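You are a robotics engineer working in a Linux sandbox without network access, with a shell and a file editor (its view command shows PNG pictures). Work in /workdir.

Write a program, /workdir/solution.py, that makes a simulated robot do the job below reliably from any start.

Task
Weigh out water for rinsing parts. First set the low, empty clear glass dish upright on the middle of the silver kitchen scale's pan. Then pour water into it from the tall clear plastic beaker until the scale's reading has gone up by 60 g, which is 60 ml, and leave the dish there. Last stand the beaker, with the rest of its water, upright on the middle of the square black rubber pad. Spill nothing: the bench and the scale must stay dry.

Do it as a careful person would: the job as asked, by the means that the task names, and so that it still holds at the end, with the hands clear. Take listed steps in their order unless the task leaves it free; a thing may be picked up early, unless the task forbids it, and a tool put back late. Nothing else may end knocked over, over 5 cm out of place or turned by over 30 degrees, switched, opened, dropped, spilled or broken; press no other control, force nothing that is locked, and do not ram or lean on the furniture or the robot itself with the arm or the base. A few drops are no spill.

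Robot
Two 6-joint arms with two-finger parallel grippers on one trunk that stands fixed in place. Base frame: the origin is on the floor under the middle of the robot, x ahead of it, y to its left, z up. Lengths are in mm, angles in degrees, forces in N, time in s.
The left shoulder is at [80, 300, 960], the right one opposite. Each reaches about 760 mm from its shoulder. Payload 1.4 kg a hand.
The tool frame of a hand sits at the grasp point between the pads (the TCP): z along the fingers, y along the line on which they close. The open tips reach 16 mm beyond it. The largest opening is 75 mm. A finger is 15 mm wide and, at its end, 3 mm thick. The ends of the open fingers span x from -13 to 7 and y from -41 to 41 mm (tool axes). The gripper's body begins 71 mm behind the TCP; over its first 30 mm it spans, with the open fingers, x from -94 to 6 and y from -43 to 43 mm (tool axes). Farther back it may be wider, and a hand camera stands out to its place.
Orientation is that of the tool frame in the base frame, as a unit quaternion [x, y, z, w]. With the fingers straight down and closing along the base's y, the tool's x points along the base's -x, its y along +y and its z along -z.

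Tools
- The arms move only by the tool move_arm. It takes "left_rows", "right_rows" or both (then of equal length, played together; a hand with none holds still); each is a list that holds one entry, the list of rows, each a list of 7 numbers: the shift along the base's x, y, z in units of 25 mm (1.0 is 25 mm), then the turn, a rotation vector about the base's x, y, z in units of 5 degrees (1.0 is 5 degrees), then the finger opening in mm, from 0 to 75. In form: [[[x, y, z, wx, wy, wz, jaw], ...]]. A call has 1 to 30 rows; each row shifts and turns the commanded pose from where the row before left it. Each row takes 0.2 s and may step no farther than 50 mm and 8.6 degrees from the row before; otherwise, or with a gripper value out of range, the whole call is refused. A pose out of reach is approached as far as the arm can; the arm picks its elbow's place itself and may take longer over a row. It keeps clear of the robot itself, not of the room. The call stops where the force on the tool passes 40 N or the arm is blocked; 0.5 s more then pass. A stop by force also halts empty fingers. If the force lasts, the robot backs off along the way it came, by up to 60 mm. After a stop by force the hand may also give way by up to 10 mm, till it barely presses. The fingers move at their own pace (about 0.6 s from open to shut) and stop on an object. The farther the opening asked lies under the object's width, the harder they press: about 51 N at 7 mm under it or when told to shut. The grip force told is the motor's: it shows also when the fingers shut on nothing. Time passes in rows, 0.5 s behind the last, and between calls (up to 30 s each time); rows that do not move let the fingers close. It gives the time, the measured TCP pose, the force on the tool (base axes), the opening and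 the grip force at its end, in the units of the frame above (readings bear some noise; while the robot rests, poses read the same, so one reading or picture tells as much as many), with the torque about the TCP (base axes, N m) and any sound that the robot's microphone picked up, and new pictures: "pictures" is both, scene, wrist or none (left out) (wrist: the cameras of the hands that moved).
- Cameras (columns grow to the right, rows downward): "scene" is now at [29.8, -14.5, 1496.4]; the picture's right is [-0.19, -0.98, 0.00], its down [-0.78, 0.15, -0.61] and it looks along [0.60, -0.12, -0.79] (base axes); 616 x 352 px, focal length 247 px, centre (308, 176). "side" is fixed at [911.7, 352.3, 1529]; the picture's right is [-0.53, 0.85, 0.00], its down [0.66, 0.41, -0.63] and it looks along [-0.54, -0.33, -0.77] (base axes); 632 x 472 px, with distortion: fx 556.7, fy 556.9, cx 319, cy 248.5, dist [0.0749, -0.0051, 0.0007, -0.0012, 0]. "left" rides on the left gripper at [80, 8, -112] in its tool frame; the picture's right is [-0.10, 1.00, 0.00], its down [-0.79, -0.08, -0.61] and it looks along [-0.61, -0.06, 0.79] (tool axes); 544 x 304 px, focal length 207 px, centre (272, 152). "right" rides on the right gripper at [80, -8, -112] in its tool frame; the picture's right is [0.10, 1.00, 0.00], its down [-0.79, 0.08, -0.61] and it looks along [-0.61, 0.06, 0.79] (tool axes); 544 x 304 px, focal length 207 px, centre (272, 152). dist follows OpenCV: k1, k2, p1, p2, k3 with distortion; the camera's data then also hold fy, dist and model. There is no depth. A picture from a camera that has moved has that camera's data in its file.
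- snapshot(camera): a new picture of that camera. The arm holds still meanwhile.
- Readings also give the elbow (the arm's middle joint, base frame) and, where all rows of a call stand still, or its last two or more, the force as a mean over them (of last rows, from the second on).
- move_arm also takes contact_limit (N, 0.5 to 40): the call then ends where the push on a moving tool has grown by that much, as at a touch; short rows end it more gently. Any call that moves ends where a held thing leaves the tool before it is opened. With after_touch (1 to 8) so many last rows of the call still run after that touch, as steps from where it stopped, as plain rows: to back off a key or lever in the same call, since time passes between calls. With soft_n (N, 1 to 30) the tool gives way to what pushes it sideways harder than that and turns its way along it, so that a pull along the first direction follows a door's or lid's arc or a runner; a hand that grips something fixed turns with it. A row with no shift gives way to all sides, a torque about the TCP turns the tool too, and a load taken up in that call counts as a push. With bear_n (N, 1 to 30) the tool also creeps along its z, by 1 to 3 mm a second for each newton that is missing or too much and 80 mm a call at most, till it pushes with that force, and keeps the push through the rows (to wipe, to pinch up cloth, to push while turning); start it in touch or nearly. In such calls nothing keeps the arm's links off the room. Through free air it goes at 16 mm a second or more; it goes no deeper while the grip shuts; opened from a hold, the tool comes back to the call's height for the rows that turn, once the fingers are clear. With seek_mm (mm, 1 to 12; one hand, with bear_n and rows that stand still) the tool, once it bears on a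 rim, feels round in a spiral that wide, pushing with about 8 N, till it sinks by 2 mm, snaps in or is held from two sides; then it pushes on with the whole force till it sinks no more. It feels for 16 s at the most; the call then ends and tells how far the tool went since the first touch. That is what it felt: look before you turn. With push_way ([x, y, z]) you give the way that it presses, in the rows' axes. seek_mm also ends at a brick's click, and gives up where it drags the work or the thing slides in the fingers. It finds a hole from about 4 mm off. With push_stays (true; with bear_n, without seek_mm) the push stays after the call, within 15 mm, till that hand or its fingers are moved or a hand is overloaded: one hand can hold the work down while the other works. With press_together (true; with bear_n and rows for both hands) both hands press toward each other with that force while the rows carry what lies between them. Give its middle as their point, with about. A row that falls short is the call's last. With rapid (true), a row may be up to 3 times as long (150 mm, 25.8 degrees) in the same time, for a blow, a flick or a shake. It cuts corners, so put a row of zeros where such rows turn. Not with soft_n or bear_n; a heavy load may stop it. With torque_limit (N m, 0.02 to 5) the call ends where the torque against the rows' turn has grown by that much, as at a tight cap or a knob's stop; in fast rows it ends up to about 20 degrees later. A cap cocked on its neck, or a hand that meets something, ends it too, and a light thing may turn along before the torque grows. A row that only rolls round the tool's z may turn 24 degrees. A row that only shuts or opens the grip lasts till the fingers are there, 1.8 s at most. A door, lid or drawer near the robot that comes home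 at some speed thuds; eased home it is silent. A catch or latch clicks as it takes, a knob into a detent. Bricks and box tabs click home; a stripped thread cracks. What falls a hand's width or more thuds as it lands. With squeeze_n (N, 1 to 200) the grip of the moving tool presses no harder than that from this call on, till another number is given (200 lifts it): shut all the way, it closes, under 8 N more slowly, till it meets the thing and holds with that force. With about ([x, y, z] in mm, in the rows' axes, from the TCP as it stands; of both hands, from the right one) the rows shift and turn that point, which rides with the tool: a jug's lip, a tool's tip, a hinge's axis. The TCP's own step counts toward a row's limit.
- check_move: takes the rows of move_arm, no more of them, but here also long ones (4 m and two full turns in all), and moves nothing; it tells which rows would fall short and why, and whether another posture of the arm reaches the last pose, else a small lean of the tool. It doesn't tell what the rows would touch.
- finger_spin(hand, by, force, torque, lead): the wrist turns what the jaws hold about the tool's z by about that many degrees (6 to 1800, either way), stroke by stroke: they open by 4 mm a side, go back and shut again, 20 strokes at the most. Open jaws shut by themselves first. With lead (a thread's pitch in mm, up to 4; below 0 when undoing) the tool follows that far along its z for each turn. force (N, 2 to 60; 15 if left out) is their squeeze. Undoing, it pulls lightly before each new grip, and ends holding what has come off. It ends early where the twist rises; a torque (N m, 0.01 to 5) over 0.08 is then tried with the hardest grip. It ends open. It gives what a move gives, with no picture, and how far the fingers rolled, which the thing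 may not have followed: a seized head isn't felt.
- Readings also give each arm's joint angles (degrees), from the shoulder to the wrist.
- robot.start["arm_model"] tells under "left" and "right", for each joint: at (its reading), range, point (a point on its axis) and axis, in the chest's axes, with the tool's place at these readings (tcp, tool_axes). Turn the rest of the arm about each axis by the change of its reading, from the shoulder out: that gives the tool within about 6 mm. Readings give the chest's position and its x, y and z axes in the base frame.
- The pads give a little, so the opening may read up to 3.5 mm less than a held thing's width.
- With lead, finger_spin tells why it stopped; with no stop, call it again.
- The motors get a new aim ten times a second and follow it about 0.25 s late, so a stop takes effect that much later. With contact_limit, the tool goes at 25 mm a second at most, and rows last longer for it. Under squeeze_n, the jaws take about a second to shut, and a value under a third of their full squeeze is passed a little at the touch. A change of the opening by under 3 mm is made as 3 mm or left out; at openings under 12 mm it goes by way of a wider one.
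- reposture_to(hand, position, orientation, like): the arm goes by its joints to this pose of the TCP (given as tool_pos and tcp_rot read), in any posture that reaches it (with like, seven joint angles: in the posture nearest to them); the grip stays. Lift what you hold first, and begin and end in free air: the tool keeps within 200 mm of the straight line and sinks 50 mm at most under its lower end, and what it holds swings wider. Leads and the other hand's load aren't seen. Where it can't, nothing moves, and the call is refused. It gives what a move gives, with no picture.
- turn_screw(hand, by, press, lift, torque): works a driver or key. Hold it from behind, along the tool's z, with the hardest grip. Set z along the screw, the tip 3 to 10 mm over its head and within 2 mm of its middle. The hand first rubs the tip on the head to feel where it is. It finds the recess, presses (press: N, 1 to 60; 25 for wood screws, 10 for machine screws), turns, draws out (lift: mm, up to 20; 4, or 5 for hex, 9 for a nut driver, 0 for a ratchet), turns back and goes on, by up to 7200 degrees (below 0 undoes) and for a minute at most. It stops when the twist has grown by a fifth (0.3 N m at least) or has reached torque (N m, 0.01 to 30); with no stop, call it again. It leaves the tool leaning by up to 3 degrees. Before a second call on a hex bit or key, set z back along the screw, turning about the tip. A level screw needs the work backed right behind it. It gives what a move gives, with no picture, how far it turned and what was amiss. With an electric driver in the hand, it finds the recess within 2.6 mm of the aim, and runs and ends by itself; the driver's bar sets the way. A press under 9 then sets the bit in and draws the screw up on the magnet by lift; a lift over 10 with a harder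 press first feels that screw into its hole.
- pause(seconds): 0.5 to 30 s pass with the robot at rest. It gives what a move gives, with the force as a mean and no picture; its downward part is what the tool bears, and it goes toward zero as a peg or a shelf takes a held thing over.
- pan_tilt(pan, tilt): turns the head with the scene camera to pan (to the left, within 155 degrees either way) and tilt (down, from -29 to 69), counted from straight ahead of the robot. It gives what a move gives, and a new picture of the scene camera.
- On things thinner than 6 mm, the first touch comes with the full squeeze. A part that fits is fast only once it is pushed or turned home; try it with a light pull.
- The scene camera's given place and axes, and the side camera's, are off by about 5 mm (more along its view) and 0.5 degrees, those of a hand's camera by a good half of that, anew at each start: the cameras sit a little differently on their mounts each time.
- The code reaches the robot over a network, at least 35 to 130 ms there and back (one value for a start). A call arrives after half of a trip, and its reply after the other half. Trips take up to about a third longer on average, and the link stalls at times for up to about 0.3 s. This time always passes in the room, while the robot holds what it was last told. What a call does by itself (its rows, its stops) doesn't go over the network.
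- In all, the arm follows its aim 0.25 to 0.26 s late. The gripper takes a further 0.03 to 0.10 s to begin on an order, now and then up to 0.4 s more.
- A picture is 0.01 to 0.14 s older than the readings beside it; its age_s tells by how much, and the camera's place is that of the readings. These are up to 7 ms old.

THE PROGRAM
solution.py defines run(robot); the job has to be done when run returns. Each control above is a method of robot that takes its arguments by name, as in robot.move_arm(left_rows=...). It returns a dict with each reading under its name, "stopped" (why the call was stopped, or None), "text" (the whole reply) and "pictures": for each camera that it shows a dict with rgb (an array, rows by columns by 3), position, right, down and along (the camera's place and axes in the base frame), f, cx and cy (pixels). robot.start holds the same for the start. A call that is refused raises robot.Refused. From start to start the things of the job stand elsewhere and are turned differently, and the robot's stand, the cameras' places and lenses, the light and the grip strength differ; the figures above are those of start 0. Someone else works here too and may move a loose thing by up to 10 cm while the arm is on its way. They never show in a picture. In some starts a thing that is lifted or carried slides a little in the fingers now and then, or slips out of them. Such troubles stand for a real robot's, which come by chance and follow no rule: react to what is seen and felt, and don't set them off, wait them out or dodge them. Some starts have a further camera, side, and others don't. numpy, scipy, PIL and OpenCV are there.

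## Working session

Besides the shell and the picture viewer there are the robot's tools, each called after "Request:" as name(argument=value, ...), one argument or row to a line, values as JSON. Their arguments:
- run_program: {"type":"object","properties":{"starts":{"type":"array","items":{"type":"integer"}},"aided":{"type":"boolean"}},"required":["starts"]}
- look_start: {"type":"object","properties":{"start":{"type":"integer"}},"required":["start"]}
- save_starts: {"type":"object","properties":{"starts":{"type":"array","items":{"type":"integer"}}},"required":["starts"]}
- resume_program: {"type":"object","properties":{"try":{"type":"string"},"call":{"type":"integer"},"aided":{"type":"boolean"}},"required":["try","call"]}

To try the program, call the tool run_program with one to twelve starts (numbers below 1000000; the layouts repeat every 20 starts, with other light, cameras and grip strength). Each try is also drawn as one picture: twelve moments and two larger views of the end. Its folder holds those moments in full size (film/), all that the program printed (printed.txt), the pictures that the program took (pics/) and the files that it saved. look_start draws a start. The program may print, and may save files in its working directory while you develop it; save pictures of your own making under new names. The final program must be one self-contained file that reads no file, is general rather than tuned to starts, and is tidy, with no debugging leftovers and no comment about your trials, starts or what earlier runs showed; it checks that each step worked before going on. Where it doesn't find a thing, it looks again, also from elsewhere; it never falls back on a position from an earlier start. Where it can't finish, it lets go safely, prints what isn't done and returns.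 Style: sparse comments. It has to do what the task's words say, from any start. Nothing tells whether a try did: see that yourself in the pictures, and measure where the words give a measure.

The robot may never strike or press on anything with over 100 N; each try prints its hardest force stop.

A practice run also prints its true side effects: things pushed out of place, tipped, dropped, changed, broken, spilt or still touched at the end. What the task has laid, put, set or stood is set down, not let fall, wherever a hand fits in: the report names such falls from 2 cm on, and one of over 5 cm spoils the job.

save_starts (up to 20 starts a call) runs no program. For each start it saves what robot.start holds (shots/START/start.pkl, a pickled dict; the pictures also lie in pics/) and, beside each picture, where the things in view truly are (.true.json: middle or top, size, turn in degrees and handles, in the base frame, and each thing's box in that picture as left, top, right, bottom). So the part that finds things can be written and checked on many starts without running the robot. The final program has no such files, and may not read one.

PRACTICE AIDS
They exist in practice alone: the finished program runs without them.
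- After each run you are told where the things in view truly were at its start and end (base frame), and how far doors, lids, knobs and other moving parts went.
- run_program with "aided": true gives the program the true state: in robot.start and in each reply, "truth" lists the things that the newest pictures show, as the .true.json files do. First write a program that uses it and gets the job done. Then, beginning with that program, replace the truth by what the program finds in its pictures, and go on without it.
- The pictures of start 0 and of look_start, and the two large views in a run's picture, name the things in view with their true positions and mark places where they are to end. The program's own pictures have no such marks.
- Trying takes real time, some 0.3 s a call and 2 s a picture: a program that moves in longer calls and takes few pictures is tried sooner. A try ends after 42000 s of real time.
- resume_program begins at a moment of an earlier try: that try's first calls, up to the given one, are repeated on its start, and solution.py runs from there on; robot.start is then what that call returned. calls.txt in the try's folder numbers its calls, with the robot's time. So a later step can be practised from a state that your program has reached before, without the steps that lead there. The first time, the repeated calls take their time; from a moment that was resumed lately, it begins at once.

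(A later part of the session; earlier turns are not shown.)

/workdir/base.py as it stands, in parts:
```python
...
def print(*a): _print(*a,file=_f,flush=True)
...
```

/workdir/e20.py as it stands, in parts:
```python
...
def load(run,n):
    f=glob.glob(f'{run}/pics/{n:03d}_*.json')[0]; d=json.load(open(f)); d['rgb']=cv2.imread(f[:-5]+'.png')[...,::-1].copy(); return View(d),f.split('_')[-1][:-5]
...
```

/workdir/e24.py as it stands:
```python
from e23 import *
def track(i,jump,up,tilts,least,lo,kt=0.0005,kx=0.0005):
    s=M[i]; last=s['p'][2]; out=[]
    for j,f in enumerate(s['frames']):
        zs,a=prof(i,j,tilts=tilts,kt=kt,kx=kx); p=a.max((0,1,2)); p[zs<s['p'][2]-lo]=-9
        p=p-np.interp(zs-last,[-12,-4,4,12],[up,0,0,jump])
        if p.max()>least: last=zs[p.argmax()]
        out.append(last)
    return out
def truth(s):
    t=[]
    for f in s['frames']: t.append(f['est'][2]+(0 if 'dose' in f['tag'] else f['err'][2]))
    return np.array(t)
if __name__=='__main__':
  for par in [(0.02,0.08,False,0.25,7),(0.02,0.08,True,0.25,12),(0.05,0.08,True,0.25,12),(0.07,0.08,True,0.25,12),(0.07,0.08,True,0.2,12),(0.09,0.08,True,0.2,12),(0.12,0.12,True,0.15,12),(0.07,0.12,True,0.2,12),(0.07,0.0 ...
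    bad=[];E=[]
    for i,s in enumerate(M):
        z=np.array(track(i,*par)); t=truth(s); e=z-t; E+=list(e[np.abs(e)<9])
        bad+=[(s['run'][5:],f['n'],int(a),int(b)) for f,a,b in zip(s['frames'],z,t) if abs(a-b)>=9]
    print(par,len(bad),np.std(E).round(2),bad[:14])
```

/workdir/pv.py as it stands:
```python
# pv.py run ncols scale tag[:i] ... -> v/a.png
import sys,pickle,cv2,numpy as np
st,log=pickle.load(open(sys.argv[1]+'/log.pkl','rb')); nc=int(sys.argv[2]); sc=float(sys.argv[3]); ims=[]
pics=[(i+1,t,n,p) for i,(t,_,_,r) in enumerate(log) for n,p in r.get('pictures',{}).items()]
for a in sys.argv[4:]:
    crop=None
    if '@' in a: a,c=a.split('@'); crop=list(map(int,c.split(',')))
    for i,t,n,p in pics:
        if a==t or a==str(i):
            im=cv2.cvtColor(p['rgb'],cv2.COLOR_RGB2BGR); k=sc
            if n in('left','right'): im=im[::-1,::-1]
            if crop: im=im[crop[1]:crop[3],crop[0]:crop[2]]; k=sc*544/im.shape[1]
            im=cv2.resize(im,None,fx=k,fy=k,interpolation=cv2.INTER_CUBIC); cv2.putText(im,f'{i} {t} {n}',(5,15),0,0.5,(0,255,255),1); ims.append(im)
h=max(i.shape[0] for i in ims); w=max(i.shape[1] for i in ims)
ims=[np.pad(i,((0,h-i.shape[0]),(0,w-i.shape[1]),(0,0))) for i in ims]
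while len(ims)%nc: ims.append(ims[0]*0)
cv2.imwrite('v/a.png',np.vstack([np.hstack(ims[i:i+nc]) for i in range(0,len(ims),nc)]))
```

Request:
run_program(
  starts=[301,302,309,310,311,312],
  aided=true,
)

```text
start 301: the program ran to its end; ended at 293 s after 216 calls; force stops 0; side effects: none; picture: runs/029_start301/film.png
truly, at the start (base frame, mm): glass rinsing dish middle [623.0, -22.0, 790.0], turned 177.0 degrees; kitchen scale pan top [588.0, 130.0, 778.0], turned -90.0 degrees; plastic water beaker middle [428.0, -225.0, 808.0], turned -150.0 degrees; black rubber pad middle [460.0, -50.0, 760.0], turned 180.0 degrees; steel parts dish middle [540.0, 370.0, 781.0], turned 180.0 degrees; kitchen scale tare button middle [484.0, 75.0, 779.0], slid to -0.0 (shut 0.0, open 2.0); kitchen scale middle [570.0, 130.0, 769.0], turned -90.0 degrees
truly, at the end (base frame, mm): glass rinsing dish middle [594.0, 127.0, 808.0], turned -168.0 degrees; kitchen scale pan top [588.0, 130.0, 778.0], turned -90.0 degrees; plastic water beaker middle [460.0, -49.0, 809.0], turned -126.0 degrees; black rubber pad middle [460.0, -50.0, 760.0], turned 180.0 degrees; kitchen scale tare button middle [484.0, 75.0, 779.0], slid to -0.0 (shut 0.0, open 2.0); kitchen scale middle [570.0, 130.0, 769.0], turned -90.0 degrees; salmon soldering mat middle [475.0, -398.0, 761.0], turned 180.0 degrees; blue repaired board middle [500.0, -460.0, 764.0], turned -168.0 degrees; red precision screwdriver middle [647.0, -425.0, 819.0], turned 180.0 degrees; blue precision screwdriver middle [647.0, -453.0, 819.0], turned 180.0 degrees; yellow precision screwdriver middle [647.0, -481.0, 819.0], turned 180.0 degrees; yellow oil bottle middle [534.0, -618.0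, 786.0], turned 180.0 degrees; black driver stand middle [645.0, -450.0, 781.0], turned 180.0 degrees; blue soldering iron middle [755.0, 48.0, 794.0], turned 180.0 degrees; glue bottle cap middle [631.0, -595.0, 824.0], turned 180.0 degrees; white flux paste tub middle [574.0, -602.0, 769.0], turned 152.0 degrees
truly, parts that move: kitchen scale tare button slides from 0 (shut) to 2 (open) mm: -0 at the start, -0 to -0 on the way, -0 at the end; shallow bench drawer slides from 0 (shut) to 340 (open) mm: 0 at the start, 0 to 0 on the way, 0 at the end; soldering heat knob turns from 0 (shut) to 90 (open) degrees: 0 at the start, 0 to 0 on the way, 0 at the end; top bench drawer slides from 0 (shut) to 340 (open) mm: 0 at the start, 0 to 0 on the way, 0 at the end; desk fan speed dial turns from 0 (shut) to 120 (open) degrees: 0 at the start, 0 to 0 on the way, 0 at the end; desk fan vanes turns from 0 (shut) to 180 (open) degrees: -0 at the start, -0 to -0 on the way, -0 at the end; left mouse button slides from 0 (shut) to 1 (open) mm: -0 at the start, -0 to -0 on the way, -0 at the end; middle bench drawer slides from 0 (shut) to 340 (open) mm: 0 at the start, 0 to 0 on the way, 0 at the end
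Done: the reading went up by 60 g.

start 302: the program ran to its end; ended at 318 s after 244 calls; force stops 0; side effects: none; picture: runs/029_start302/film.png
truly, at the start (base frame, mm): glass rinsing dish middle [676.0, -130.0, 790.0], turned 90.0 degrees; kitchen scale pan top [638.0, 80.0, 778.0], turned -90.0 degrees; plastic water beaker middle [543.0, -278.0, 808.0], turned -135.0 degrees; black rubber pad middle [499.0, -116.0, 760.0], turned -171.0 degrees; steel parts dish middle [590.0, 320.0, 781.0], turned 180.0 degrees; salmon soldering mat middle [525.0, -448.0, 761.0], turned 180.0 degrees; square processor chip middle [480.0, -525.0, 763.0], turned -172.0 degrees; kitchen scale tare button middle [534.0, 25.0, 779.0], slid to -0.0 (shut 0.0, open 2.0); masking tape middle [570.0, 550.0, 772.0], turned 180.0 degrees; blue repaired board middle [550.0, -510.0, 764.0], turned -168.0 degrees
truly, at the end (base frame, mm): glass rinsing dish middle [635.0, 78.0, 808.0], turned 123.0 degrees; kitchen scale pan top [638.0, 80.0, 778.0], turned -90.0 degrees; plastic water beaker middle [498.0, -116.0, 809.0], turned -147.0 degrees; black rubber pad middle [499.0, -116.0, 760.0], turned -171.0 degrees; kitchen scale tare button middle [534.0, 25.0, 779.0], slid to -0.0 (shut 0.0, open 2.0); kitchen scale middle [620.0, 80.0, 769.0], turned -90.0 degrees; salmon soldering mat middle [525.0, -448.0, 761.0], turned 180.0 degrees; square processor chip middle [480.0, -525.0, 763.0], turned -172.0 degrees; blue repaired board middle [550.0, -510.0, 764.0], turned -168.0 degrees; cut shield lid middle [590.0, -500.0, 763.0], turned -103.0 degrees; red precision screwdriver middle [697.0, -475.0, 819.0], turned 180.0 degrees; blue precision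 screwdriver middle [697.0, -503.0, 819.0], turned 180.0 degrees; blue soldering iron middle [805.0, -2.0, 794.0], turned 180.0 degrees; yellow oil bottle cap middle [584.0, -668.0, 828.0], turned 180.0 degrees; top bench drawer middle [629.0, 121.0, 646.0], slid to 0.0 (shut 0.0, open 340.0); steel parts dish middle [590.0, 320.0, 781.0], turned 180.0 degrees
truly, parts that move: kitchen scale tare button slides from 0 (shut) to 2 (open) mm: -0 at the start, -0 to -0 on the way, -0 at the end; top bench drawer slides from 0 (shut) to 340 (open) mm: 0 at the start, 0 to 0 on the way, 0 at the end; soldering heat knob turns from 0 (shut) to 90 (open) degrees: 0 at the start, 0 to 0 on the way, 0 at the end; curing start key slides from 0 (shut) to 2 (open) mm: -0 at the start, -0 to -0 on the way, -0 at the end; desk fan speed dial turns from 0 (shut) to 120 (open) degrees: 0 at the start, 0 to 0 on the way, 0 at the end; middle bench drawer slides from 0 (shut) to 340 (open) mm: 0 at the start, 0 to 0 on the way, 0 at the end; desk fan vanes turns from 0 (shut) to 180 (open) degrees: -0 at the start, -0 to -0 on the way, -0 at the end; shallow bench drawer slides from 0 (shut) to 340 (open) mm: 0 at the start, 0 to 0 on the way, 0 at the end
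Done: the reading went up by 59 g.

start 309: the program ran to its end; ended at 260 s after 193 calls; force stops 0; side effects: none; picture: runs/029_start309/film.png
truly, at the start (base frame, mm): glass rinsing dish middle [675.0, -31.0, 790.0], turned -103.0 degrees; kitchen scale pan top [638.0, 130.0, 778.0], turned -90.0 degrees; plastic water beaker middle [528.0, -217.0, 808.0], turned 18.0 degrees; black rubber pad middle [510.0, -50.0, 760.0], turned 180.0 degrees; kitchen scale tare button middle [534.0, 75.0, 779.0], slid to -0.0 (shut 0.0, open 2.0); salmon soldering mat middle [525.0, -398.0, 761.0], turned 180.0 degrees; black memory chip middle [502.0, -454.0, 763.0], turned -149.0 degrees
truly, at the end (base frame, mm): glass rinsing dish middle [637.0, 130.0, 808.0], turned -120.0 degrees; kitchen scale pan top [638.0, 130.0, 778.0], turned -90.0 degrees; plastic water beaker middle [516.0, -57.0, 809.0], turned 41.0 degrees; black rubber pad middle [510.0, -50.0, 760.0], turned 180.0 degrees; kitchen scale tare button middle [534.0, 75.0, 779.0], slid to -0.0 (shut 0.0, open 2.0); kitchen scale middle [620.0, 130.0, 769.0], turned -90.0 degrees; square processor chip middle [480.0, -475.0, 763.0], turned -172.0 degrees; black memory chip middle [502.0, -454.0, 763.0], turned -149.0 degrees; salmon soldering mat middle [525.0, -398.0, 761.0], turned 180.0 degrees; blue repaired board middle [550.0, -460.0, 764.0], turned -168.0 degrees; cut shield lid middle [590.0, -450.0, 763.0], turned -103.0 degrees; yellow oil bottle cap middle [584.0, -618.0, 828.0], turned 180.0 degrees; red precision screwdriver middle [697.0, -425.0, 819.0], turned 180.0 degrees; blue precision screwdriver middle [697.0, -453.0, 819.0], turned 180.0 degrees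; yellow oil bottle middle [584.0, -618.0, 786.0], turned 180.0 degrees; small shield plate middle [549.0, -624.0, 760.0], turned 180.0 degrees
truly, parts that move: kitchen scale tare button slides from 0 (shut) to 2 (open) mm: -0 at the start, -0 to -0 on the way, -0 at the end; soldering heat knob turns from 0 (shut) to 90 (open) degrees: 0 at the start, 0 to 0 on the way, 0 at the end; top bench drawer slides from 0 (shut) to 340 (open) mm: 0 at the start, 0 to 0 on the way, 0 at the end; desk fan speed dial turns from 0 (shut) to 120 (open) degrees: 0 at the start, 0 to 0 on the way, 0 at the end; desk fan vanes turns from 0 (shut) to 180 (open) degrees: -0 at the start, -0 to -0 on the way, -0 at the end; shallow bench drawer slides from 0 (shut) to 340 (open) mm: 0 at the start, 0 to 0 on the way, 0 at the end; middle bench drawer slides from 0 (shut) to 340 (open) mm: 0 at the start, 0 to 0 on the way, 0 at the end
Done: the reading went up by 61 g.

start 310: the program ran to its end; ended at 261 s after 190 calls; force stops 0; side effects: none; picture: runs/029_start310/film.png
truly, at the start (base frame, mm): glass rinsing dish middle [678.0, -112.0, 790.0], turned 2.0 degrees; kitchen scale pan top [638.0, 80.0, 778.0], turned -90.0 degrees; plastic water beaker middle [522.0, -273.0, 808.0], turned 85.0 degrees; black rubber pad middle [510.0, -100.0, 760.0], turned 180.0 degrees; steel parts dish middle [590.0, 320.0, 781.0], turned 180.0 degrees; salmon soldering mat middle [525.0, -448.0, 761.0], turned 180.0 degrees; kitchen scale tare button middle [534.0, 25.0, 779.0], slid to -0.0 (shut 0.0, open 2.0); square processor chip middle [480.0, -525.0, 763.0], turned -172.0 degrees; masking tape middle [570.0, 550.0, 772.0], turned 180.0 degrees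; blue repaired board middle [550.0, -510.0, 764.0], turned -168.0 degrees
truly, at the end (base frame, mm): glass rinsing dish middle [640.0, 77.0, 808.0], turned 18.0 degrees; kitchen scale pan top [638.0, 80.0, 778.0], turned -90.0 degrees; plastic water beaker middle [508.0, -100.0, 809.0], turned 95.0 degrees; black rubber pad middle [510.0, -100.0, 760.0], turned 180.0 degrees; kitchen scale tare button middle [534.0, 25.0, 779.0], slid to -0.0 (shut 0.0, open 2.0); kitchen scale middle [620.0, 80.0, 769.0], turned -90.0 degrees; salmon soldering mat middle [525.0, -448.0, 761.0], turned 180.0 degrees; square processor chip middle [480.0, -525.0, 763.0], turned -172.0 degrees; blue repaired board middle [550.0, -510.0, 764.0], turned -168.0 degrees; cut shield lid middle [590.0, -500.0, 763.0], turned -103.0 degrees; red precision screwdriver middle [697.0, -475.0, 819.0], turned 180.0 degrees; blue precision screwdriver middle [697.0, -503.0, 819.0], turned 180.0 degrees; yellow precision screwdriver middle [697.0, -531.0, 819.0], turned 180.0 degrees; steel parts dish middle [590.0, 320.0, 781.0], turned 180.0 degrees; yellow oil bottle cap middle [584.0, -668.0, 828.0], turned 180.0 degrees; blue soldering iron middle [805.0, -2.0, 794.0], turned 180.0 degrees
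truly, parts that move: kitchen scale tare button slides from 0 (shut) to 2 (open) mm: -0 at the start, -0 to -0 on the way, -0 at the end; top bench drawer slides from 0 (shut) to 340 (open) mm: 0 at the start, 0 to 0 on the way, 0 at the end; soldering heat knob turns from 0 (shut) to 90 (open) degrees: 0 at the start, 0 to 0 on the way, 0 at the end; desk fan speed dial turns from 0 (shut) to 120 (open) degrees: 0 at the start, 0 to 0 on the way, 0 at the end; middle bench drawer slides from 0 (shut) to 340 (open) mm: 0 at the start, 0 to 0 on the way, 0 at the end; desk fan vanes turns from 0 (shut) to 180 (open) degrees: -0 at the start, -0 to -0 on the way, -0 at the end; shallow bench drawer slides from 0 (shut) to 340 (open) mm: 0 at the start, 0 to 0 on the way, 0 at the end
Done: the reading went up by 61 g.

start 311: the program ran to its end; ended at 276 s after 220 calls; force stops 0; side effects: none; picture: runs/029_start311/film.png
truly, at the start (base frame, mm): glass rinsing dish middle [601.0, -27.0, 790.0], turned -99.0 degrees; kitchen scale pan top [588.0, 130.0, 778.0], turned -90.0 degrees; plastic water beaker middle [467.0, -215.0, 808.0], turned 66.0 degrees; black rubber pad middle [447.0, -66.0, 760.0], turned 100.0 degrees; kitchen scale tare button middle [484.0, 75.0, 779.0], slid to -0.0 (shut 0.0, open 2.0); kitchen scale middle [570.0, 130.0, 769.0], turned -90.0 degrees
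truly, at the end (base frame, mm): glass rinsing dish middle [587.0, 130.0, 808.0], turned -94.0 degrees; kitchen scale pan top [588.0, 130.0, 778.0], turned -90.0 degrees; plastic water beaker middle [443.0, -62.0, 809.0], turned 66.0 degrees; black rubber pad middle [447.0, -66.0, 760.0], turned 100.0 degrees; kitchen scale tare button middle [484.0, 75.0, 779.0], slid to -0.0 (shut 0.0, open 2.0); kitchen scale middle [570.0, 130.0, 769.0], turned -90.0 degrees; square processor chip middle [430.0, -475.0, 763.0], turned -172.0 degrees; salmon soldering mat middle [475.0, -398.0, 761.0], turned 180.0 degrees; blue repaired board middle [500.0, -460.0, 764.0], turned -168.0 degrees; cut shield lid middle [540.0, -450.0, 763.0], turned -103.0 degrees; red precision screwdriver middle [647.0, -425.0, 819.0], turned 180.0 degrees; yellow oil bottle cap middle [534.0, -618.0, 828.0], turned 180.0 degrees; blue precision screwdriver middle [647.0, -453.0, 819.0], turned 180.0 degrees; yellow precision screwdriver middle [647.0, -481.0, 819.0], turned 180.0 degrees; yellow oil bottle middle [534.0, -618.0, 786.0], turned 180.0 degrees; small shield plate middle [499.0, -624.0, 760.0], turned 180.0 degrees
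truly, parts that move: kitchen scale tare button slides from 0 (shut) to 2 (open) mm: -0 at the start, -0 to -0 on the way, -0 at the end; soldering heat knob turns from 0 (shut) to 90 (open) degrees: 0 at the start, 0 to 0 on the way, 0 at the end; top bench drawer slides from 0 (shut) to 340 (open) mm: 0 at the start, 0 to 0 on the way, 0 at the end; desk fan speed dial turns from 0 (shut) to 120 (open) degrees: 0 at the start, 0 to 0 on the way, 0 at the end; desk fan vanes turns from 0 (shut) to 180 (open) degrees: -0 at the start, -0 to -0 on the way, -0 at the end; shallow bench drawer slides from 0 (shut) to 340 (open) mm: 0 at the start, 0 to 0 on the way, 0 at the end; middle bench drawer slides from 0 (shut) to 340 (open) mm: 0 at the start, 0 to 0 on the way, 0 at the end
Done: the reading went up by 60 g.

start 312: the program ran to its end; ended at 318 s after 249 calls; force stops 0; side effects: none; picture: runs/029_start312/film.png
truly, at the start (base frame, mm): glass rinsing dish middle [687.0, -27.0, 790.0], turned 2.0 degrees; kitchen scale pan top [638.0, 180.0, 778.0], turned -90.0 degrees; plastic water beaker middle [494.0, -174.0, 808.0], turned 64.0 degrees; black rubber pad middle [514.0, -17.0, 760.0], turned 85.0 degrees; kitchen scale tare button middle [534.0, 125.0, 779.0], slid to -0.0 (shut 0.0, open 2.0); salmon soldering mat middle [525.0, -348.0, 761.0], turned 180.0 degrees; square processor chip middle [480.0, -425.0, 763.0], turned -172.0 degrees
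truly, at the end (base frame, mm): glass rinsing dish middle [637.0, 179.0, 808.0], turned -4.0 degrees; kitchen scale pan top [638.0, 180.0, 778.0], turned -90.0 degrees; plastic water beaker middle [512.0, -18.0, 809.0], turned 70.0 degrees; black rubber pad middle [514.0, -16.0, 760.0], turned 85.0 degrees; kitchen scale tare button middle [534.0, 125.0, 779.0], slid to -0.0 (shut 0.0, open 2.0); kitchen scale middle [620.0, 180.0, 769.0], turned -90.0 degrees; square processor chip middle [480.0, -425.0, 763.0], turned -172.0 degrees; salmon soldering mat middle [525.0, -348.0, 761.0], turned 180.0 degrees; blue repaired board middle [550.0, -410.0, 764.0], turned -168.0 degrees; yellow oil bottle cap middle [584.0, -568.0, 828.0], turned 180.0 degrees; yellow oil bottle middle [584.0, -568.0, 786.0], turned 180.0 degrees; amber flux bottle cap middle [599.0, -618.0, 820.0], turned 180.0 degrees; blue precision screwdriver middle [697.0, -403.0, 819.0], turned 180.0 degrees; yellow precision screwdriver middle [697.0, -431.0, 819.0], turned 180.0 degrees; red precision screwdriver middle [697.0, -375.0, 819.0], turned 180.0 degrees; black computer mouse middle [423.0, -674.0, 777.0], turned 158.0 degrees
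truly, parts that move: kitchen scale tare button slides from 0 (shut) to 2 (open) mm: -0 at the start, -0 to -0 on the way, -0 at the end; left mouse button slides from 0 (shut) to 1 (open) mm: -0 at the start, -0 to -0 on the way, -0 at the end; shallow bench drawer slides from 0 (shut) to 340 (open) mm: 0 at the start, 0 to 0 on the way, 0 at the end; soldering heat knob turns from 0 (shut) to 90 (open) degrees: 0 at the start, 0 to 0 on the way, 0 at the end; top bench drawer slides from 0 (shut) to 340 (open) mm: 0 at the start, 0 to 0 on the way, 0 at the end; desk fan speed dial turns from 0 (shut) to 120 (open) degrees: 0 at the start, 0 to 0 on the way, 0 at the end; desk fan vanes turns from 0 (shut) to 180 (open) degrees: -0 at the start, -0 to -0 on the way, -0 at the end; middle bench drawer slides from 0 (shut) to 340 (open) mm: 0 at the start, 0 to 0 on the way, 0 at the end
Done: the reading went up by 61 g.
```

```bash
cd /workdir && python3 sm.py runs/029_*; grep -n "beaker.*held\|OFF BY\|beaker.*spot" runs/029_start309/dbg.txt | tail -12 | cut -c1-170
```

```text
== 029_start301 | take dish l 14.0; OFF BY dish [ 5.5 -2. 0. ]; take beaker l 13.8; SLIDE beaker@163 53>44; SLIDE beaker@166 44>52; HELDERR@168 [ 8.  -4.7 -6.9]; SLIDE beaker@177 54>46; OFF BY beaker [ 9.5 -11.5 0. ]; take beaker l 13.8; OFF BY beaker [-0.5 1.5 0. ]; OFF BY dish [ 6.5 -4. 0. ]; OFF BY beaker [0.5 2.6 0. ]; UNDONE [] | pulses 0 0 0 27 47 56 60 60 | min {'sure': 0.66, 'spot': 0.35, 'held': 0.22}
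== 029_start302 | take dish r 13.6; HELDERR@32 [-1.   1.1  6.9]; OFF BY dish [-5.5 -1.5 0. ]; take beaker r 14.0; take beaker l 13.6; SLIDE beaker@196 49>58; SLIDE beaker@202 58>50; OFF BY beaker [10.9 -9.9 0. ]; take beaker l 14.0; OFF BY beaker [-1. 0.1 0. ]; OFF BY dish [-3. -3.5 0. ]; OFF BY beaker [1. 0.6 0. ]; UNDONE [] | pulses 0 0 0 17 56 58 59 59 | min {'sure': 0.63, 'spot': 0.39, 'held': 0.2}
== 029_start309 | take dish l 13.4; OFF BY dish [-1. 0. 0.]; take beaker l 14.0; SLIDE beaker@165 53>44; OFF BY beaker [ 6.5 -5.4 0. ]; OFF BY dish [-0.5 -0.5 0. ]; OFF BY beaker [ 6.5 -5.9 0. ]; UNDONE [] | pulses 0 0 3 33 50 56 61 61 | min {'sure': 0.71, 'spot': 0.46, 'held': 0.3}
== 029_start310 | take dish r 14.0; OFF BY dish [ 2.5 -4.5 0. ]; take beaker l 11.8; OFF BY beaker [1. 2.1 0. ]; OFF BY dish [ 3.5 -4. 0. ]; OFF BY beaker [0. 1.1 0. ]; UNDONE [] | pulses 0 0 7 37 51 56 61 61 | min {'sure': 0.63, 'spot': 0.43, 'held': 0.42}
== 029_start311 | take dish l 14.0; OFF BY dish [-0.5 2. 0. ]; take beaker l 14.0; OFF BY beaker [-5.5 7.6 0. ]; take beaker l 13.8; OFF BY beaker [-4.5 5.5 0. ]; OFF BY dish [ 1. -0.5 0. ]; OFF BY beaker [-3. 5. 0.]; UNDONE [] | pulses 0 0 6 35 51 56 60 60 | min {'sure': 0.7, 'spot': 0.4, 'held': 0.29}
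== 029_start312 | take dish l 13.6; HELDERR@37 [-1.  -6.4  6.7]; OFF BY dish [-9. 2.5 0. ]; take dish l 14.0; OFF BY dish [-1. -1.5 0. ]; take beaker l 14.0; SLIDE beaker@100 51>87; HELDERR@100 [10.9 -0.1  6.9]; aside [484.2 39.6 760.4 -31.6]; take beaker l 14.0; OFF BY beaker [-1.5 -1.5 0. ]; OFF BY dish [-0.5 -1. 0. ]; OFF BY beaker [-1. -1. 0.]; UNDONE [] | pulses 0 0 0 24 47 55 61 61 | min {'sure': 0.67, 'spot': 0.45, 'held': 0.21}
49:beaker 168 held 0.39 0 [ 0.  0. 51.] w 61.0 off [0.4 0.6 0.4] [551.8 220.3 789.5] err [-1. -2. -2.] tilt 2
50:beaker 171 held 0.36 0 [-4.  0. 49.] w 61.0 off [-3.3 -0.6 -3.2] [562.4 211.7 794.9] err [ 2.6 -3.5 -0.6] tilt 2
51:beaker 174 held 0.38 0 [ 0.  0. 50.] w 60.4 off [ 2.4 -0.4  3. ] [466.9 196.3 798.1] err [ 1.  -0.9  0.6] tilt 4
52:beaker 176 held 0.36 0 [ 2.  0. 52.] w 60.3 off [ 2.3 -1.   1.6] [469.6 102.5 795.6] err [-0.3 -2.6 -1.9] tilt 7
53:beaker 179 held 0.31 0 [ 2.  -1.5 48. ] w 60.2 off [-1.1  1.1 -1.7] [469.7  12.1 798.4] err [ 0.9 -1.   0.9] tilt 8
54:beaker 181 held 0.32 0 [ 2.  0. 41.] w 60.0 off [-0.   1.8 -0.5] [511.2 -43.1 802.5] err [ 1.4 -2.3  1. ] tilt 8
55:beaker 184 held 0.34 0 [ 0.  0. 42.] w 60.0 off [ 0.3 -0.4 -0.2] [514.  -45.4 771.8] err [ 4.2 -3.7  1.3] tilt 8
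56:beaker 191 spot 0.70 [518.6 -49.3 761. ] err [ 1.8  0.4 -0.5] tilt 0
57:OFF BY beaker [ 6.5 -5.4  0. ]
59:beaker 193 spot 0.70 [518.7 -49.7 761. ] err [ 1.8 -0.1 -0.5] tilt 0
60:OFF BY dish [-0.5 -0.5  0. ]
61:OFF BY beaker [ 6.5 -5.9  0. ]
```

```bash
cd /workdir && for r in 301 302 311; do echo == $r; grep "beaker.*held\|OFF BY beaker\|WEIGH\|take beaker" runs/029_start$r/dbg.txt | sed 's/ off \[[^]]*\]//; s/held //; s/beaker //' | awk '/take/{n++} n<=('$r'==302?2:1)' | tail -n 29| cut -c1-130; done; python3 pv.py runs/029_start301 4 0.72 90 160 163 166 168 171 174 177
```

```text
== 301
70 0.32 0 [-2.  -1.5 52. ] w 60.8 [ 422.8 -110.   798.9] err [ 7.1 -4.9  0.4] tilt 2
72 0.37 0 [ 0.   1.5 53. ] w 60.8 [410.1   6.3 797.2] err [ 3.4 -3.6 -1.3] tilt 3
74 0.37 0 [ 0.  0. 51.] w 60.5 [414.9  99.8 799.1] err [ 2.1 -3.   0.6] tilt 7
76 0.36 0 [ 2.   1.5 52. ] w 60.5 [412.  192.1 797.3] err [-1.9 -3.6 -0.2] tilt 7
78 0.35 0 [ 0.   1.5 51. ] w 60.5 [511.4 209.9 798.1] err [-0.5 -1.9 -1.4] tilt 7
81 0.34 0 [ 2.  0. 51.] w 60.5 [607.8 231.4 797.3] err [-2.   2.5 -2.2] tilt 6
85 0.29 0 [ 0.   1.5 51. ] w 60.5 [601.8 213.4 809. ] err [-1.  -2.4 -1.5] tilt 26
WEIGH 0 volume 185
WEIGH 0 volume 141
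100 0.25 0 [ 4.  -1.5 51. ] w 60.5 [597.9 207.4 829.3] err [-1.5  0.7  1.8] tilt 44
WEIGH 0 volume 97
112 0.26 0 [ 2.  -1.5 54. ] w 60.5 [603.7 206.1 831.5] err [ 0.2  1.5 -0. ] tilt 56
WEIGH 27 volume 65
123 0.28 0 [ 4.  -1.5 53. ] w 60.5 [600.6 203.1 837.3] err [-2.   2.5  0.8] tilt 61
WEIGH 47 volume 43
131 0.26 0 [ 4.  0. 53.] w 60.5 [601.3 201.2 836.1] err [-3.4  1.7 -0.4] tilt 65
WEIGH 56 volume 34
143 0.26 0 [ 4.  0. 53.] w 60.5 [601.3 204.7 836.4] err [-3.4  1.2 -1.1] tilt 67
WEIGH 60 volume 31
WEIGH 60 volume 31
163 0.22 0 [ 4.   1.5 44. ] w 60.2 [603.8 228.4 802.9] err [-4.9  2.8  0.4] tilt 12
166 0.30 0 [-10.   0.  52.] w 60.2 [523.4 205.6 789.4] err [ 8.7 -7.  -5.1] tilt 13
168 0.33 0 [-10.   0.  53.] w 60.2 [510.8 211.8 794.6] err [ 8.  -4.7 -6.9] tilt 13
170 0.34 0 [-10.   0.  53.] w 60.2 [412.6 195.9 796.9] err [ 8.8 -5.5 -4.6] tilt 13
172 0.28 0 [-10.   0.  53.] w 60.2 [413.3 100.3 798. ] err [ 9.5 -8.1 -5.5] tilt 13
174 0.30 0 [-10.   0.  54.] w 60.2 [414.6   6.8 795.9] err [ 9.8 -9.6 -5.6] tilt 13
177 0.22 0 [ 4.  -1.5 46. ] w 60.2 [447.6 -34.  802.7] err [2.8 1.5 2.2] tilt 12
181 0.26 0 [ 4.  -1.5 46. ] w 60.2 [455.6 -45.7 772.1] err [0.8 0.8 2.6] tilt 12
OFF BY [  9.5 -11.5   0. ]
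== 302
95 0.45 0 [-4.  -1.5 53. ] w 61.2 [551.4 -40.4 800.5] err [ 5.2 -2.9  0. ] tilt 0
97 0.44 0 [-8.  -1.5 54. ] w 61.2 [471.5 -41.4 794.6] err [ 7.9 -6.7 -0.9] tilt 1
99 0.34 0 [-2.  3. 51.] w 61.2 [459.9  52.3 801. ] err [ 1.1 -3.9  0.5] tilt 1
101 0.43 0 [-2.   1.5 53. ] w 61.2 [468.7 147.1 796. ] err [ 0.7 -2.9 -2.5] tilt 1
104 0.41 0 [-4.  0. 53.] w 61.2 [564.4 159.7 794.9] err [ 1.9 -3.8 -3.6] tilt 0
106 0.42 0 [-2.  0. 50.] w 61.2 [655.1 179.4 800. ] err [ 0.4  0.  -0.5] tilt 0
110 0.31 0 [-2.  0. 53.] w 60.7 [650.7 165.6 811.2] err [ 1.8 -1.7 -1.3] tilt 27
WEIGH 0 volume 185
WEIGH 0 volume 141
126 0.27 0 [ 2.  -1.5 54. ] w 60.5 [644.8 155.3 828.1] err [-1.2  3.5  0.6] tilt 44
WEIGH 0 volume 97
138 0.24 0 [ 2.  -1.5 54. ] w 60.5 [649.  151.  831.1] err [-2.1  3.2  0.6] tilt 53
WEIGH 17 volume 61
152 0.24 0 [ 2.  -1.5 51. ] w 60.5 [651.9 148.1 839.9] err [-3.3  0.4  2.4] tilt 60
WEIGH 56 volume 37
162 0.20 0 [ 2.  -1.5 51. ] w 60.5 [650.3 152.6 834.8] err [-3.8 -0.1  2.3] tilt 65
WEIGH 58 volume 33
172 0.20 0 [ 2.  -1.5 51. ] w 60.5 [650.8 148.2 828.8] err [-3.4 -0.5  3.3] tilt 66
WEIGH 59 volume 31
WEIGH 59 volume 31
189 0.31 0 [ 2.  -1.5 51. ] w 60.5 [658.4 179.4 836.8] err [-1.8  6.8  1.3] tilt 12
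191 0.29 0 [ 2.  -1.5 51. ] w 60.5 [561.9 163.3 837.9] err [-2.3  1.6  2.4] tilt 13
194 0.27 0 [ 0.  0. 49.] w 60.5 [467.8 142.3 836. ] err [-2.5 -1.2  2.5] tilt 13
196 0.29 0 [-10.   0.  58.] w 60.5 [478.1  45.9 825.2] err [ 7.8 -6.6 -5.3] tilt 13
199 0.29 0 [-10.   0.  58.] w 60.5 [465.6  50.6 835.9] err [ 7.5 -7.  -4.6] tilt 13
202 0.25 0 [ 2.  0. 50.] w 60.5 [459.9 -32.8 840.6] err [-1.2  1.6  3.1] tilt 12
204 0.29 0 [ 0.  0. 51.] w 60.5 [ 501.5 -112.   835.6] err [ 0.4 -0.7  2.1] tilt 12
206 0.28 0 [ 2.  0. 51.] w 60.5 [ 497.7 -110.2  774.1] err [-1.5  0.1  2.6] tilt 12
OFF BY [10.9 -9.9  0. ]
== 311
67 0.32 0 [-6.  0. 55.] w 62.0 [ 478.9 -216.4  790.8] err [ 3.9 -4.4 -0.7] tilt 0
69 0.31 0 [-6.   1.5 54. ] w 62.0 [ 451.3 -104.6  793.1] err [ 3.5 -3.8 -1.4] tilt 0
71 0.41 0 [-6.   1.5 54. ] w 62.0 [427.1   7.9 794.6] err [ 3.4 -3.2 -1.9] tilt 0
73 0.31 0 [-6.   1.5 53. ] w 62.0 [427.3 100.7 796.2] err [ 1.4 -3.3 -2.3] tilt 0
75 0.39 0 [-8.  0. 51.] w 62.0 [430.  194.6 798.8] err [ 4.9 -1.2 -0.7] tilt 1
77 0.40 0 [-4.  0. 49.] w 62.0 [518.8 213.8 797.9] err [ 0.6  0.  -0.6] tilt 0
79 0.49 0 [-4.  0. 49.] w 62.0 [617.1 231.5 797.1] err [-0.   1.6 -0.4] tilt 1
83 0.39 0 [-2.  -1.5 51. ] w 62.0 [611.8 218.3 816.1] err [ 0.4  1.7 -0.4] tilt 28
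WEIGH 0 volume 185
WEIGH 0 volume 141
99 0.34 0 [-2.  -1.5 51. ] w 62.0 [608.4 203.4 828.7] err [ 0.4  0.1 -0.8] tilt 47
WEIGH 6 volume 100
115 0.31 0 [-2.  -1.5 51. ] w 62.0 [609.2 201.  830.8] err [ 0.3  0.7 -0.7] tilt 57
WEIGH 35 volume 69
125 0.34 0 [-2.  -1.5 53. ] w 62.0 [609.  204.  829.2] err [-0.   1.8 -1.3] tilt 63
WEIGH 51 volume 52
135 0.33 0 [-2.  -1.5 54. ] w 62.0 [612.9 201.5 838.9] err [ 0.8  1.3 -1.6] tilt 67
WEIGH 56 volume 48
147 0.29 0 [-2. -3. 54.] w 62.0 [608.1 202.6 831.3] err [2.1 2.4 0.8] tilt 68
WEIGH 60 volume 45
WEIGH 60 volume 45
164 0.40 0 [-2.  -1.5 54. ] w 62.0 [612.3 224.6 792.1] err [ 0.2  1.4 -5.4] tilt 0
167 0.36 0 [-4.   1.5 50. ] w 62.0 [522.5 207.  801.6] err [ 0.4 -0.2  0.1] tilt 1
169 0.39 0 [-4.   1.5 53. ] w 62.0 [426.1 191.3 794.6] err [-0.  -2.9 -0.9] tilt 1
171 0.36 0 [-4.  -1.5 51. ] w 62.0 [428.9 100.5 799.5] err [ 1.8 -0.7  1. ] tilt 1
173 0.39 0 [-4.  -1.5 51. ] w 62.0 [426.9   5.  797.5] err [ 1.9 -1.2  1. ] tilt 1
175 0.34 0 [-8.  0. 53.] w 62.0 [458.  -68.9 797.4] err [ 4.  -5.2 -1.1] tilt 1
181 0.37 0 [-8.  0. 53.] w 62.0 [454.4 -62.8 771.2] err [ 4.4 -4.1 -0.3] tilt 0
OFF BY [-5.5  7.6  0. ]
```

View /workdir/v/a.png

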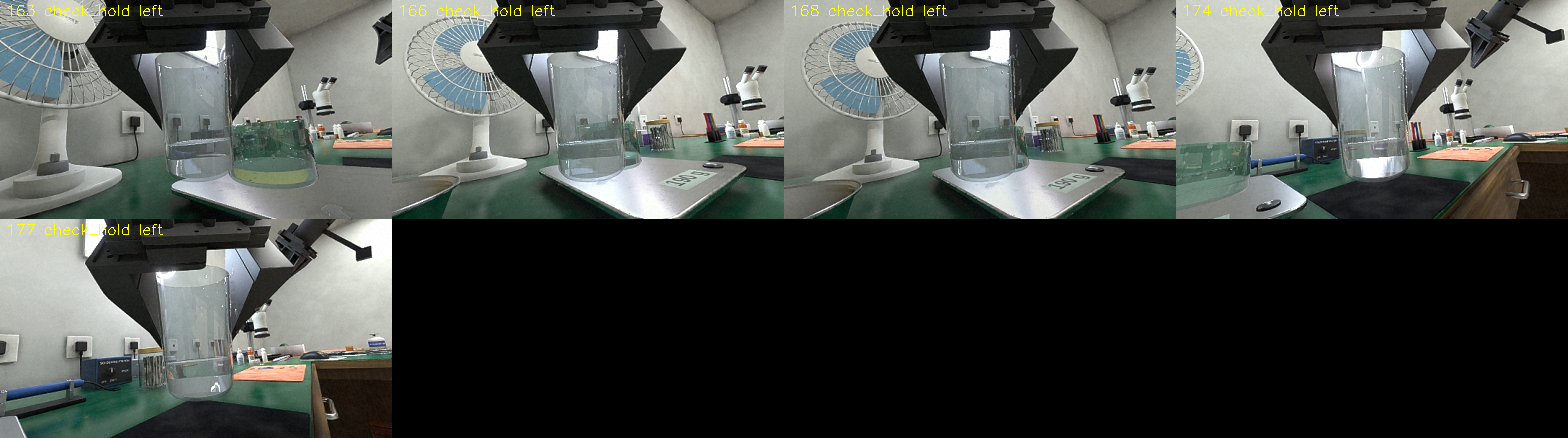

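```bash
cd /workdir && python3 - <<'P'
import pickle,numpy as np
M=pickle.load(open('heldM.pkl','rb'))
for s in M:
    if s['vessel']!='beaker' or not any('dose' in f['tag'] for f in s['frames']): continue
    F=s['frames']; k=[i for i,f in enumerate(F) if 'dose' in f['tag']]
    pre=[int(f['tilt']) for f in F[:k[0]]]; post=[int(f['tilt']) for f in F[k[-1]+1:]]
    if max(pre+post)>=4: print(s['run'][5:],'x',[int(f['est'][0]) for f in F[:2]],[int(f['est'][0]) for f in F[-2:]],'z',int(F[0]['est'][2]),'w',F[0]['w'],F[-1]['w'],pre,post)
print(sum(s['vessel']=='beaker' and any('dose' in f['tag'] for f in s['frames']) for s in M))
print('dish',np.percentile([s['frames'][-1]['tilt'] for s in M if s['vessel']=='dish'],[25,50,75,90,100]))
P
grep "beaker.*held\|beaker.*spot" runs/029_start301/dbg.txt | sed 's/held //; s/beaker //' | head -12 | cut -c1-150;  grep "beaker.*held\|beaker.*spot" runs/029_start302/dbg.txt | sed 's/held //; s/beaker //' | sed -n 9,18p | cut -c1-150
```

```text
020_start120 x [-2, -2] [-8, -8] z 54 w 60.8 61.6 [0, 1, 0, 1, 1, 1, 1] [4, 4, 4]
020_start124 x [0, 2] [-6, 0] z 54 w 61.9 60.2 [0, 1, 2, 3, 2, 2] [8, 10, 10, 10, 10]
021_start120 x [-2, -2] [8, 8] z 52 w 60.8 60.4 [0, 1, 1, 0, 0, 0, 0, 0] [8, 9, 9, 9, 10, 9, 8]
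021_start132 x [-4, -4] [-6, -6] z 52 w 62.0 60.1 [0, 0, 0, 2, 2, 2, 2, 2] [6, 10, 10, 9]
021_start133 x [0, 0] [0, 0] z 52 w 61.1 60.5 [0, 1, 1, 1, 6, 6, 9, 10] [14, 16, 16, 15, 15, 15, 15]
021_start134 x [0, 0] [-4, 4] z 54 w 61.0 60.7 [0, 1, 1, 0, 0, 0, 0, 1] [2, 2, 3, 3, 6, 6, 5]
021_start137 x [-4, -4] [-10, 4] z 51 w 60.7 60.2 [0, 0, 0, 0, 1, 0, 0] [6, 6, 5, 4, 4, 4, 4]
023_start139 x [-2, 2] [-4, -12] z 52 w 60.7 60.5 [1, 1, 1, 1, 1, 1, 1] [12, 12, 13, 13, 13, 11, 11]
023_start144 x [-2, -2] [4, 4] z 51 w 62.0 60.5 [0, 1, 0, 0, 1, 1, 1, 3] [3, 3, 3, 4, 3, 3, 3]
023_start145 x [-4, -2] [0, -2] z 53 w 62.0 60.5 [0, 0, 0, 0, 0, 1, 2, 2] [3, 4, 4, 7, 10, 9, 9]
023_start147 x [-4, -2] [2, -6] z 52 w 60.7 60.3 [0, 0, 0, 0, 5, 5, 4, 5] [7, 7, 7, 7, 8, 9, 9]
026_start220 x [-2, 4] [-4, -2] z 50 w 60.8 61.7 [0, 1, 0, 1, 0, 0, 0, 0, 4] [10, 11, 6, 6, 6, 6, 6]
026_start223 x [0, -2] [-6, -6] z 54 w 61.2 61.2 [0, 0, 1, 1, 2, 2, 7, 6] [9, 8, 8]
026_start225 x [-2, 0] [4, 2] z 62 w 62.6 60.9 [0, 1, 0, 0, 1, 1, 1, 1] [5, 4, 5, 5, 4, 4, 3]
026_start228 x [0, -2] [6, -4] z 51 w 61.0 60.5 [1, 1, 0, 1, 0, 1, 0, 0] [8, 8, 8, 8, 8, 8, 8]
026_start229 x [0, -4] [6, 8] z 55 w 61.9 60.5 [0, 1, 0, 1, 1, 1, 1, 1] [2, 2, 3, 4, 6, 6, 5]
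027_start222 x [-4, -2] [10, 8] z 52 w 61.9 60.5 [0, 0, 0, 1, 1, 2, 2, 2] [3, 3, 4, 4, 4, 6, 6]
51
dish [1.  1.  2.  2.7 8. ]
55 spot 0.59 [ 427.9 -220.9  760. ] err [ 4.8 -1.6 -0.5] tilt 0
58 spot 0.43 [ 426.5 -220.2  760. ] err [ 4.3 -1.6 -0.5] tilt 0
60 spot 0.35 [ 426.3 -220.4  760. ] err [ 4.3 -2.1 -0.5] tilt 0
63 spot 0.54 [ 426.8 -221.9  760. ] err [ 4.8 -3.6 -0.5] tilt 0
65 0.37 0 [-6.   1.5 53. ] w 61.8 off [ 1.   0.2 -0.2] [ 428.9 -226.5  759.2] err [ 5.9 -8.2 -1.3] tilt 1
67 0.33 0 [ 2.  0. 56.] w 61.3 off [ 2.4 -0.7 -2.7] [ 428.  -219.7  789.8] err [ 5.1 -2.4 -1.7] tilt 1
70 0.32 0 [-2.  -1.5 52. ] w 60.8 off [-1.4  0.8 -1. ] [ 422.8 -110.   798.9] err [ 7.1 -4.9  0.4] tilt 2
72 0.37 0 [ 0.   1.5 53. ] w 60.8 off [ 0.  -1.2  2.2] [410.1   6.3 797.2] err [ 3.4 -3.6 -1.3] tilt 3
74 0.37 0 [ 0.  0. 51.] w 60.5 off [ 1.5 -2.8  1.2] [414.9  99.8 799.1] err [ 2.1 -3.   0.6] tilt 7
76 0.36 0 [ 2.   1.5 52. ] w 60.5 off [ 2.8 -1.4  2.1] [412.  192.1 797.3] err [-1.9 -3.6 -0.2] tilt 7
78 0.35 0 [ 0.   1.5 51. ] w 60.5 off [ 0.  -1.   0.9] [511.4 209.9 798.1] err [-0.5 -1.9 -1.4] tilt 7
81 0.34 0 [ 2.  0. 51.] w 60.5 off [ 0.2 -0.5  1.1] [607.8 231.4 797.3] err [-2.   2.5 -2.2] tilt 6
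70 0.36 0 [-6.  0. 55.] w 62.1 off [-0.  -0.6  0.2] [620.  -40.7 772.2] err [ 4.6  1.8 -0.3] tilt 1
78 spot 0.60 [615. -43. 760.] err [-0.4  0.5 -0.5] tilt 0
81 spot 0.47 [615.7 -43.1 760. ] err [ 0.6 -0.  -0.5] tilt 0
83 spot 0.52 [615.4 -41.8 760. ] err [ 0.6  1.  -0.5] tilt 0
88 spot 0.48 [616.9 -42.5 760. ] err [ 2.1  0.5 -0.5] tilt 0
90 0.39 0 [-4.  0. 52.] w 61.2 off [-0.1 -0.6 -0.8] [619.4 -43.6 759.4] err [ 4.7 -0.7 -1.1] tilt 0
93 0.41 0 [ 2.   1.5 56. ] w 61.2 off [1.2 1.  1.9] [614.3 -42.2 793.3] err [-0.4 -1.2 -2.2] tilt 0
95 0.45 0 [-4.  -1.5 53. ] w 61.2 off [1.4 1.  1.9] [551.4 -40.4 800.5] err [ 5.2 -2.9  0. ] tilt 0
97 0.44 0 [-8.  -1.5 54. ] w 61.2 off [ 1.1  1.5 -0.1] [471.5 -41.4 794.6] err [ 7.9 -6.7 -0.9] tilt 1
99 0.34 0 [-2.  3. 51.] w 61.2 off [0.4 1.5 1.9] [459.9  52.3 801. ] err [ 1.1 -3.9  0.5] tilt 1
```

```bash
cd /workdir && cat > e30.py <<'P'
from e26 import *
rows=[]
for i,s in enumerate(M):
    if s['vessel']!='beaker' or not any('dose' in f['tag'] for f in s['frames']): continue
    F=s['frames']; k=[j for j,f in enumerate(F) if 'dose' in f['tag']]
    post=[f['tilt'] for f in F[k[-1]+1:]]
    if not post: continue
    n=min(4,k[0]); a=sum(S[i,j].astype(float) for j in range(n))/n
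    a=a[2]; b=np.unravel_index(a.argmax(),a.shape)
    rows.append((xs[b[1]],s['p'][2]-14+b[2],s['pitch'],F[0]['w'],F[k[0]-1]['w'],F[-1]['w'],F[k[0]-1]['tilt'],max(post),s['run'][5:]))
for r in sorted(rows): print(*r)
P
python3 e30.py
```

```text
-8.0 46.0 62 61.9 61.9 61.7 1.0 1.0 021_start131
-8.0 48.0 62 62.0 62.0 61.9 1.0 1.0 020_start126
-8.0 52.0 62 62.1 62.1 61.5 1.0 2.0 021_start121
-8.0 55.0 62 61.2 61.2 60.4 1.0 3.0 027_start223
-6.0 50.0 62 60.5 60.5 60.5 0.0 1.0 026_start236
-6.0 50.0 62 61.2 61.2 61.0 1.0 1.0 020_start128
-6.0 51.0 62 60.8 60.8 60.8 1.0 2.0 020_start123
-6.0 51.0 62 61.0 61.0 60.5 0.0 8.0 026_start228
-6.0 51.0 62 61.1 61.1 60.9 0.0 1.0 027_start237
-6.0 51.0 62 61.2 61.2 60.9 1.0 1.0 026_start208
-6.0 51.0 62 62.0 61.6 60.5 1.0 3.0 021_start138
-6.0 52.0 62 60.8 60.8 60.7 1.0 1.0 023_start140
-6.0 52.0 62 61.2 61.2 60.9 0.0 0.0 027_start208
-6.0 52.0 62 61.9 61.9 60.5 1.0 6.0 026_start229
-6.0 52.0 62 61.9 61.9 61.9 0.0 1.0 023_start146
-6.0 53.0 62 60.7 60.7 60.2 0.0 6.0 021_start137
-6.0 53.0 62 62.0 61.2 60.5 2.0 10.0 023_start145
-6.0 53.0 62 62.1 61.8 61.2 1.0 2.0 020_start121
-6.0 53.0 62 62.1 62.1 61.9 1.0 3.0 020_start125
-6.0 54.0 62 60.8 61.6 61.6 1.0 4.0 020_start120
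-4.0 51.0 62 60.7 60.7 60.3 5.0 9.0 023_start147
-4.0 51.0 62 61.0 61.0 60.8 1.0 2.0 023_start143
-4.0 51.0 62 61.8 61.8 61.6 0.0 1.0 025_start215
-4.0 51.0 62 62.0 61.2 60.1 2.0 10.0 021_start132
-4.0 51.0 62 62.0 61.5 60.5 3.0 4.0 023_start144
-4.0 51.0 62 62.1 62.1 61.8 1.0 1.0 023_start133
-4.0 51.0 62 62.1 62.1 61.8 1.0 1.0 026_start224
-4.0 52.0 62 60.9 60.9 60.7 0.0 1.0 020_start122
-4.0 52.0 62 61.2 61.2 60.9 0.0 1.0 025_start208
-4.0 52.0 62 61.2 61.2 61.1 1.0 1.0 021_start130
-4.0 52.0 62 61.8 61.8 61.8 1.0 1.0 026_start235
-4.0 52.0 62 61.9 61.7 60.5 2.0 6.0 027_start222
-4.0 52.0 62 61.9 61.9 61.4 1.0 2.0 021_start139
-4.0 52.0 62 61.9 61.9 61.8 1.0 1.0 026_start215
-4.0 52.0 62 62.0 62.0 61.8 1.0 1.0 027_start226
-4.0 53.0 62 60.7 60.7 60.5 1.0 13.0 023_start139
-4.0 53.0 62 61.6 61.6 61.6 1.0 1.0 021_start132
-4.0 53.0 62 61.9 61.9 60.5 0.0 2.0 021_start135
-4.0 55.0 62 62.2 62.2 61.9 1.0 1.0 020_start129
-4.0 61.0 66 62.6 62.6 60.9 1.0 5.0 026_start225
-2.0 52.0 62 60.8 60.8 60.4 0.0 10.0 021_start120
-2.0 52.0 62 61.2 60.8 61.2 6.0 9.0 026_start223
-2.0 52.0 62 61.6 61.6 61.6 0.0 1.0 027_start221
-2.0 53.0 62 61.0 61.0 60.8 1.0 1.0 023_start142
-2.0 53.0 62 61.8 61.8 61.5 1.0 1.0 023_start141
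-2.0 54.0 62 60.8 60.8 60.8 1.0 1.0 020_start127
-2.0 54.0 62 60.8 60.8 60.8 1.0 1.0 021_start136
-2.0 54.0 62 61.0 61.0 60.7 1.0 6.0 021_start134
0.0 52.0 62 61.1 60.5 60.5 10.0 16.0 021_start133
0.0 81.0 62 60.8 61.9 61.7 4.0 11.0 026_start220
2.0 52.0 62 61.9 60.5 60.2 2.0 10.0 020_start124
```

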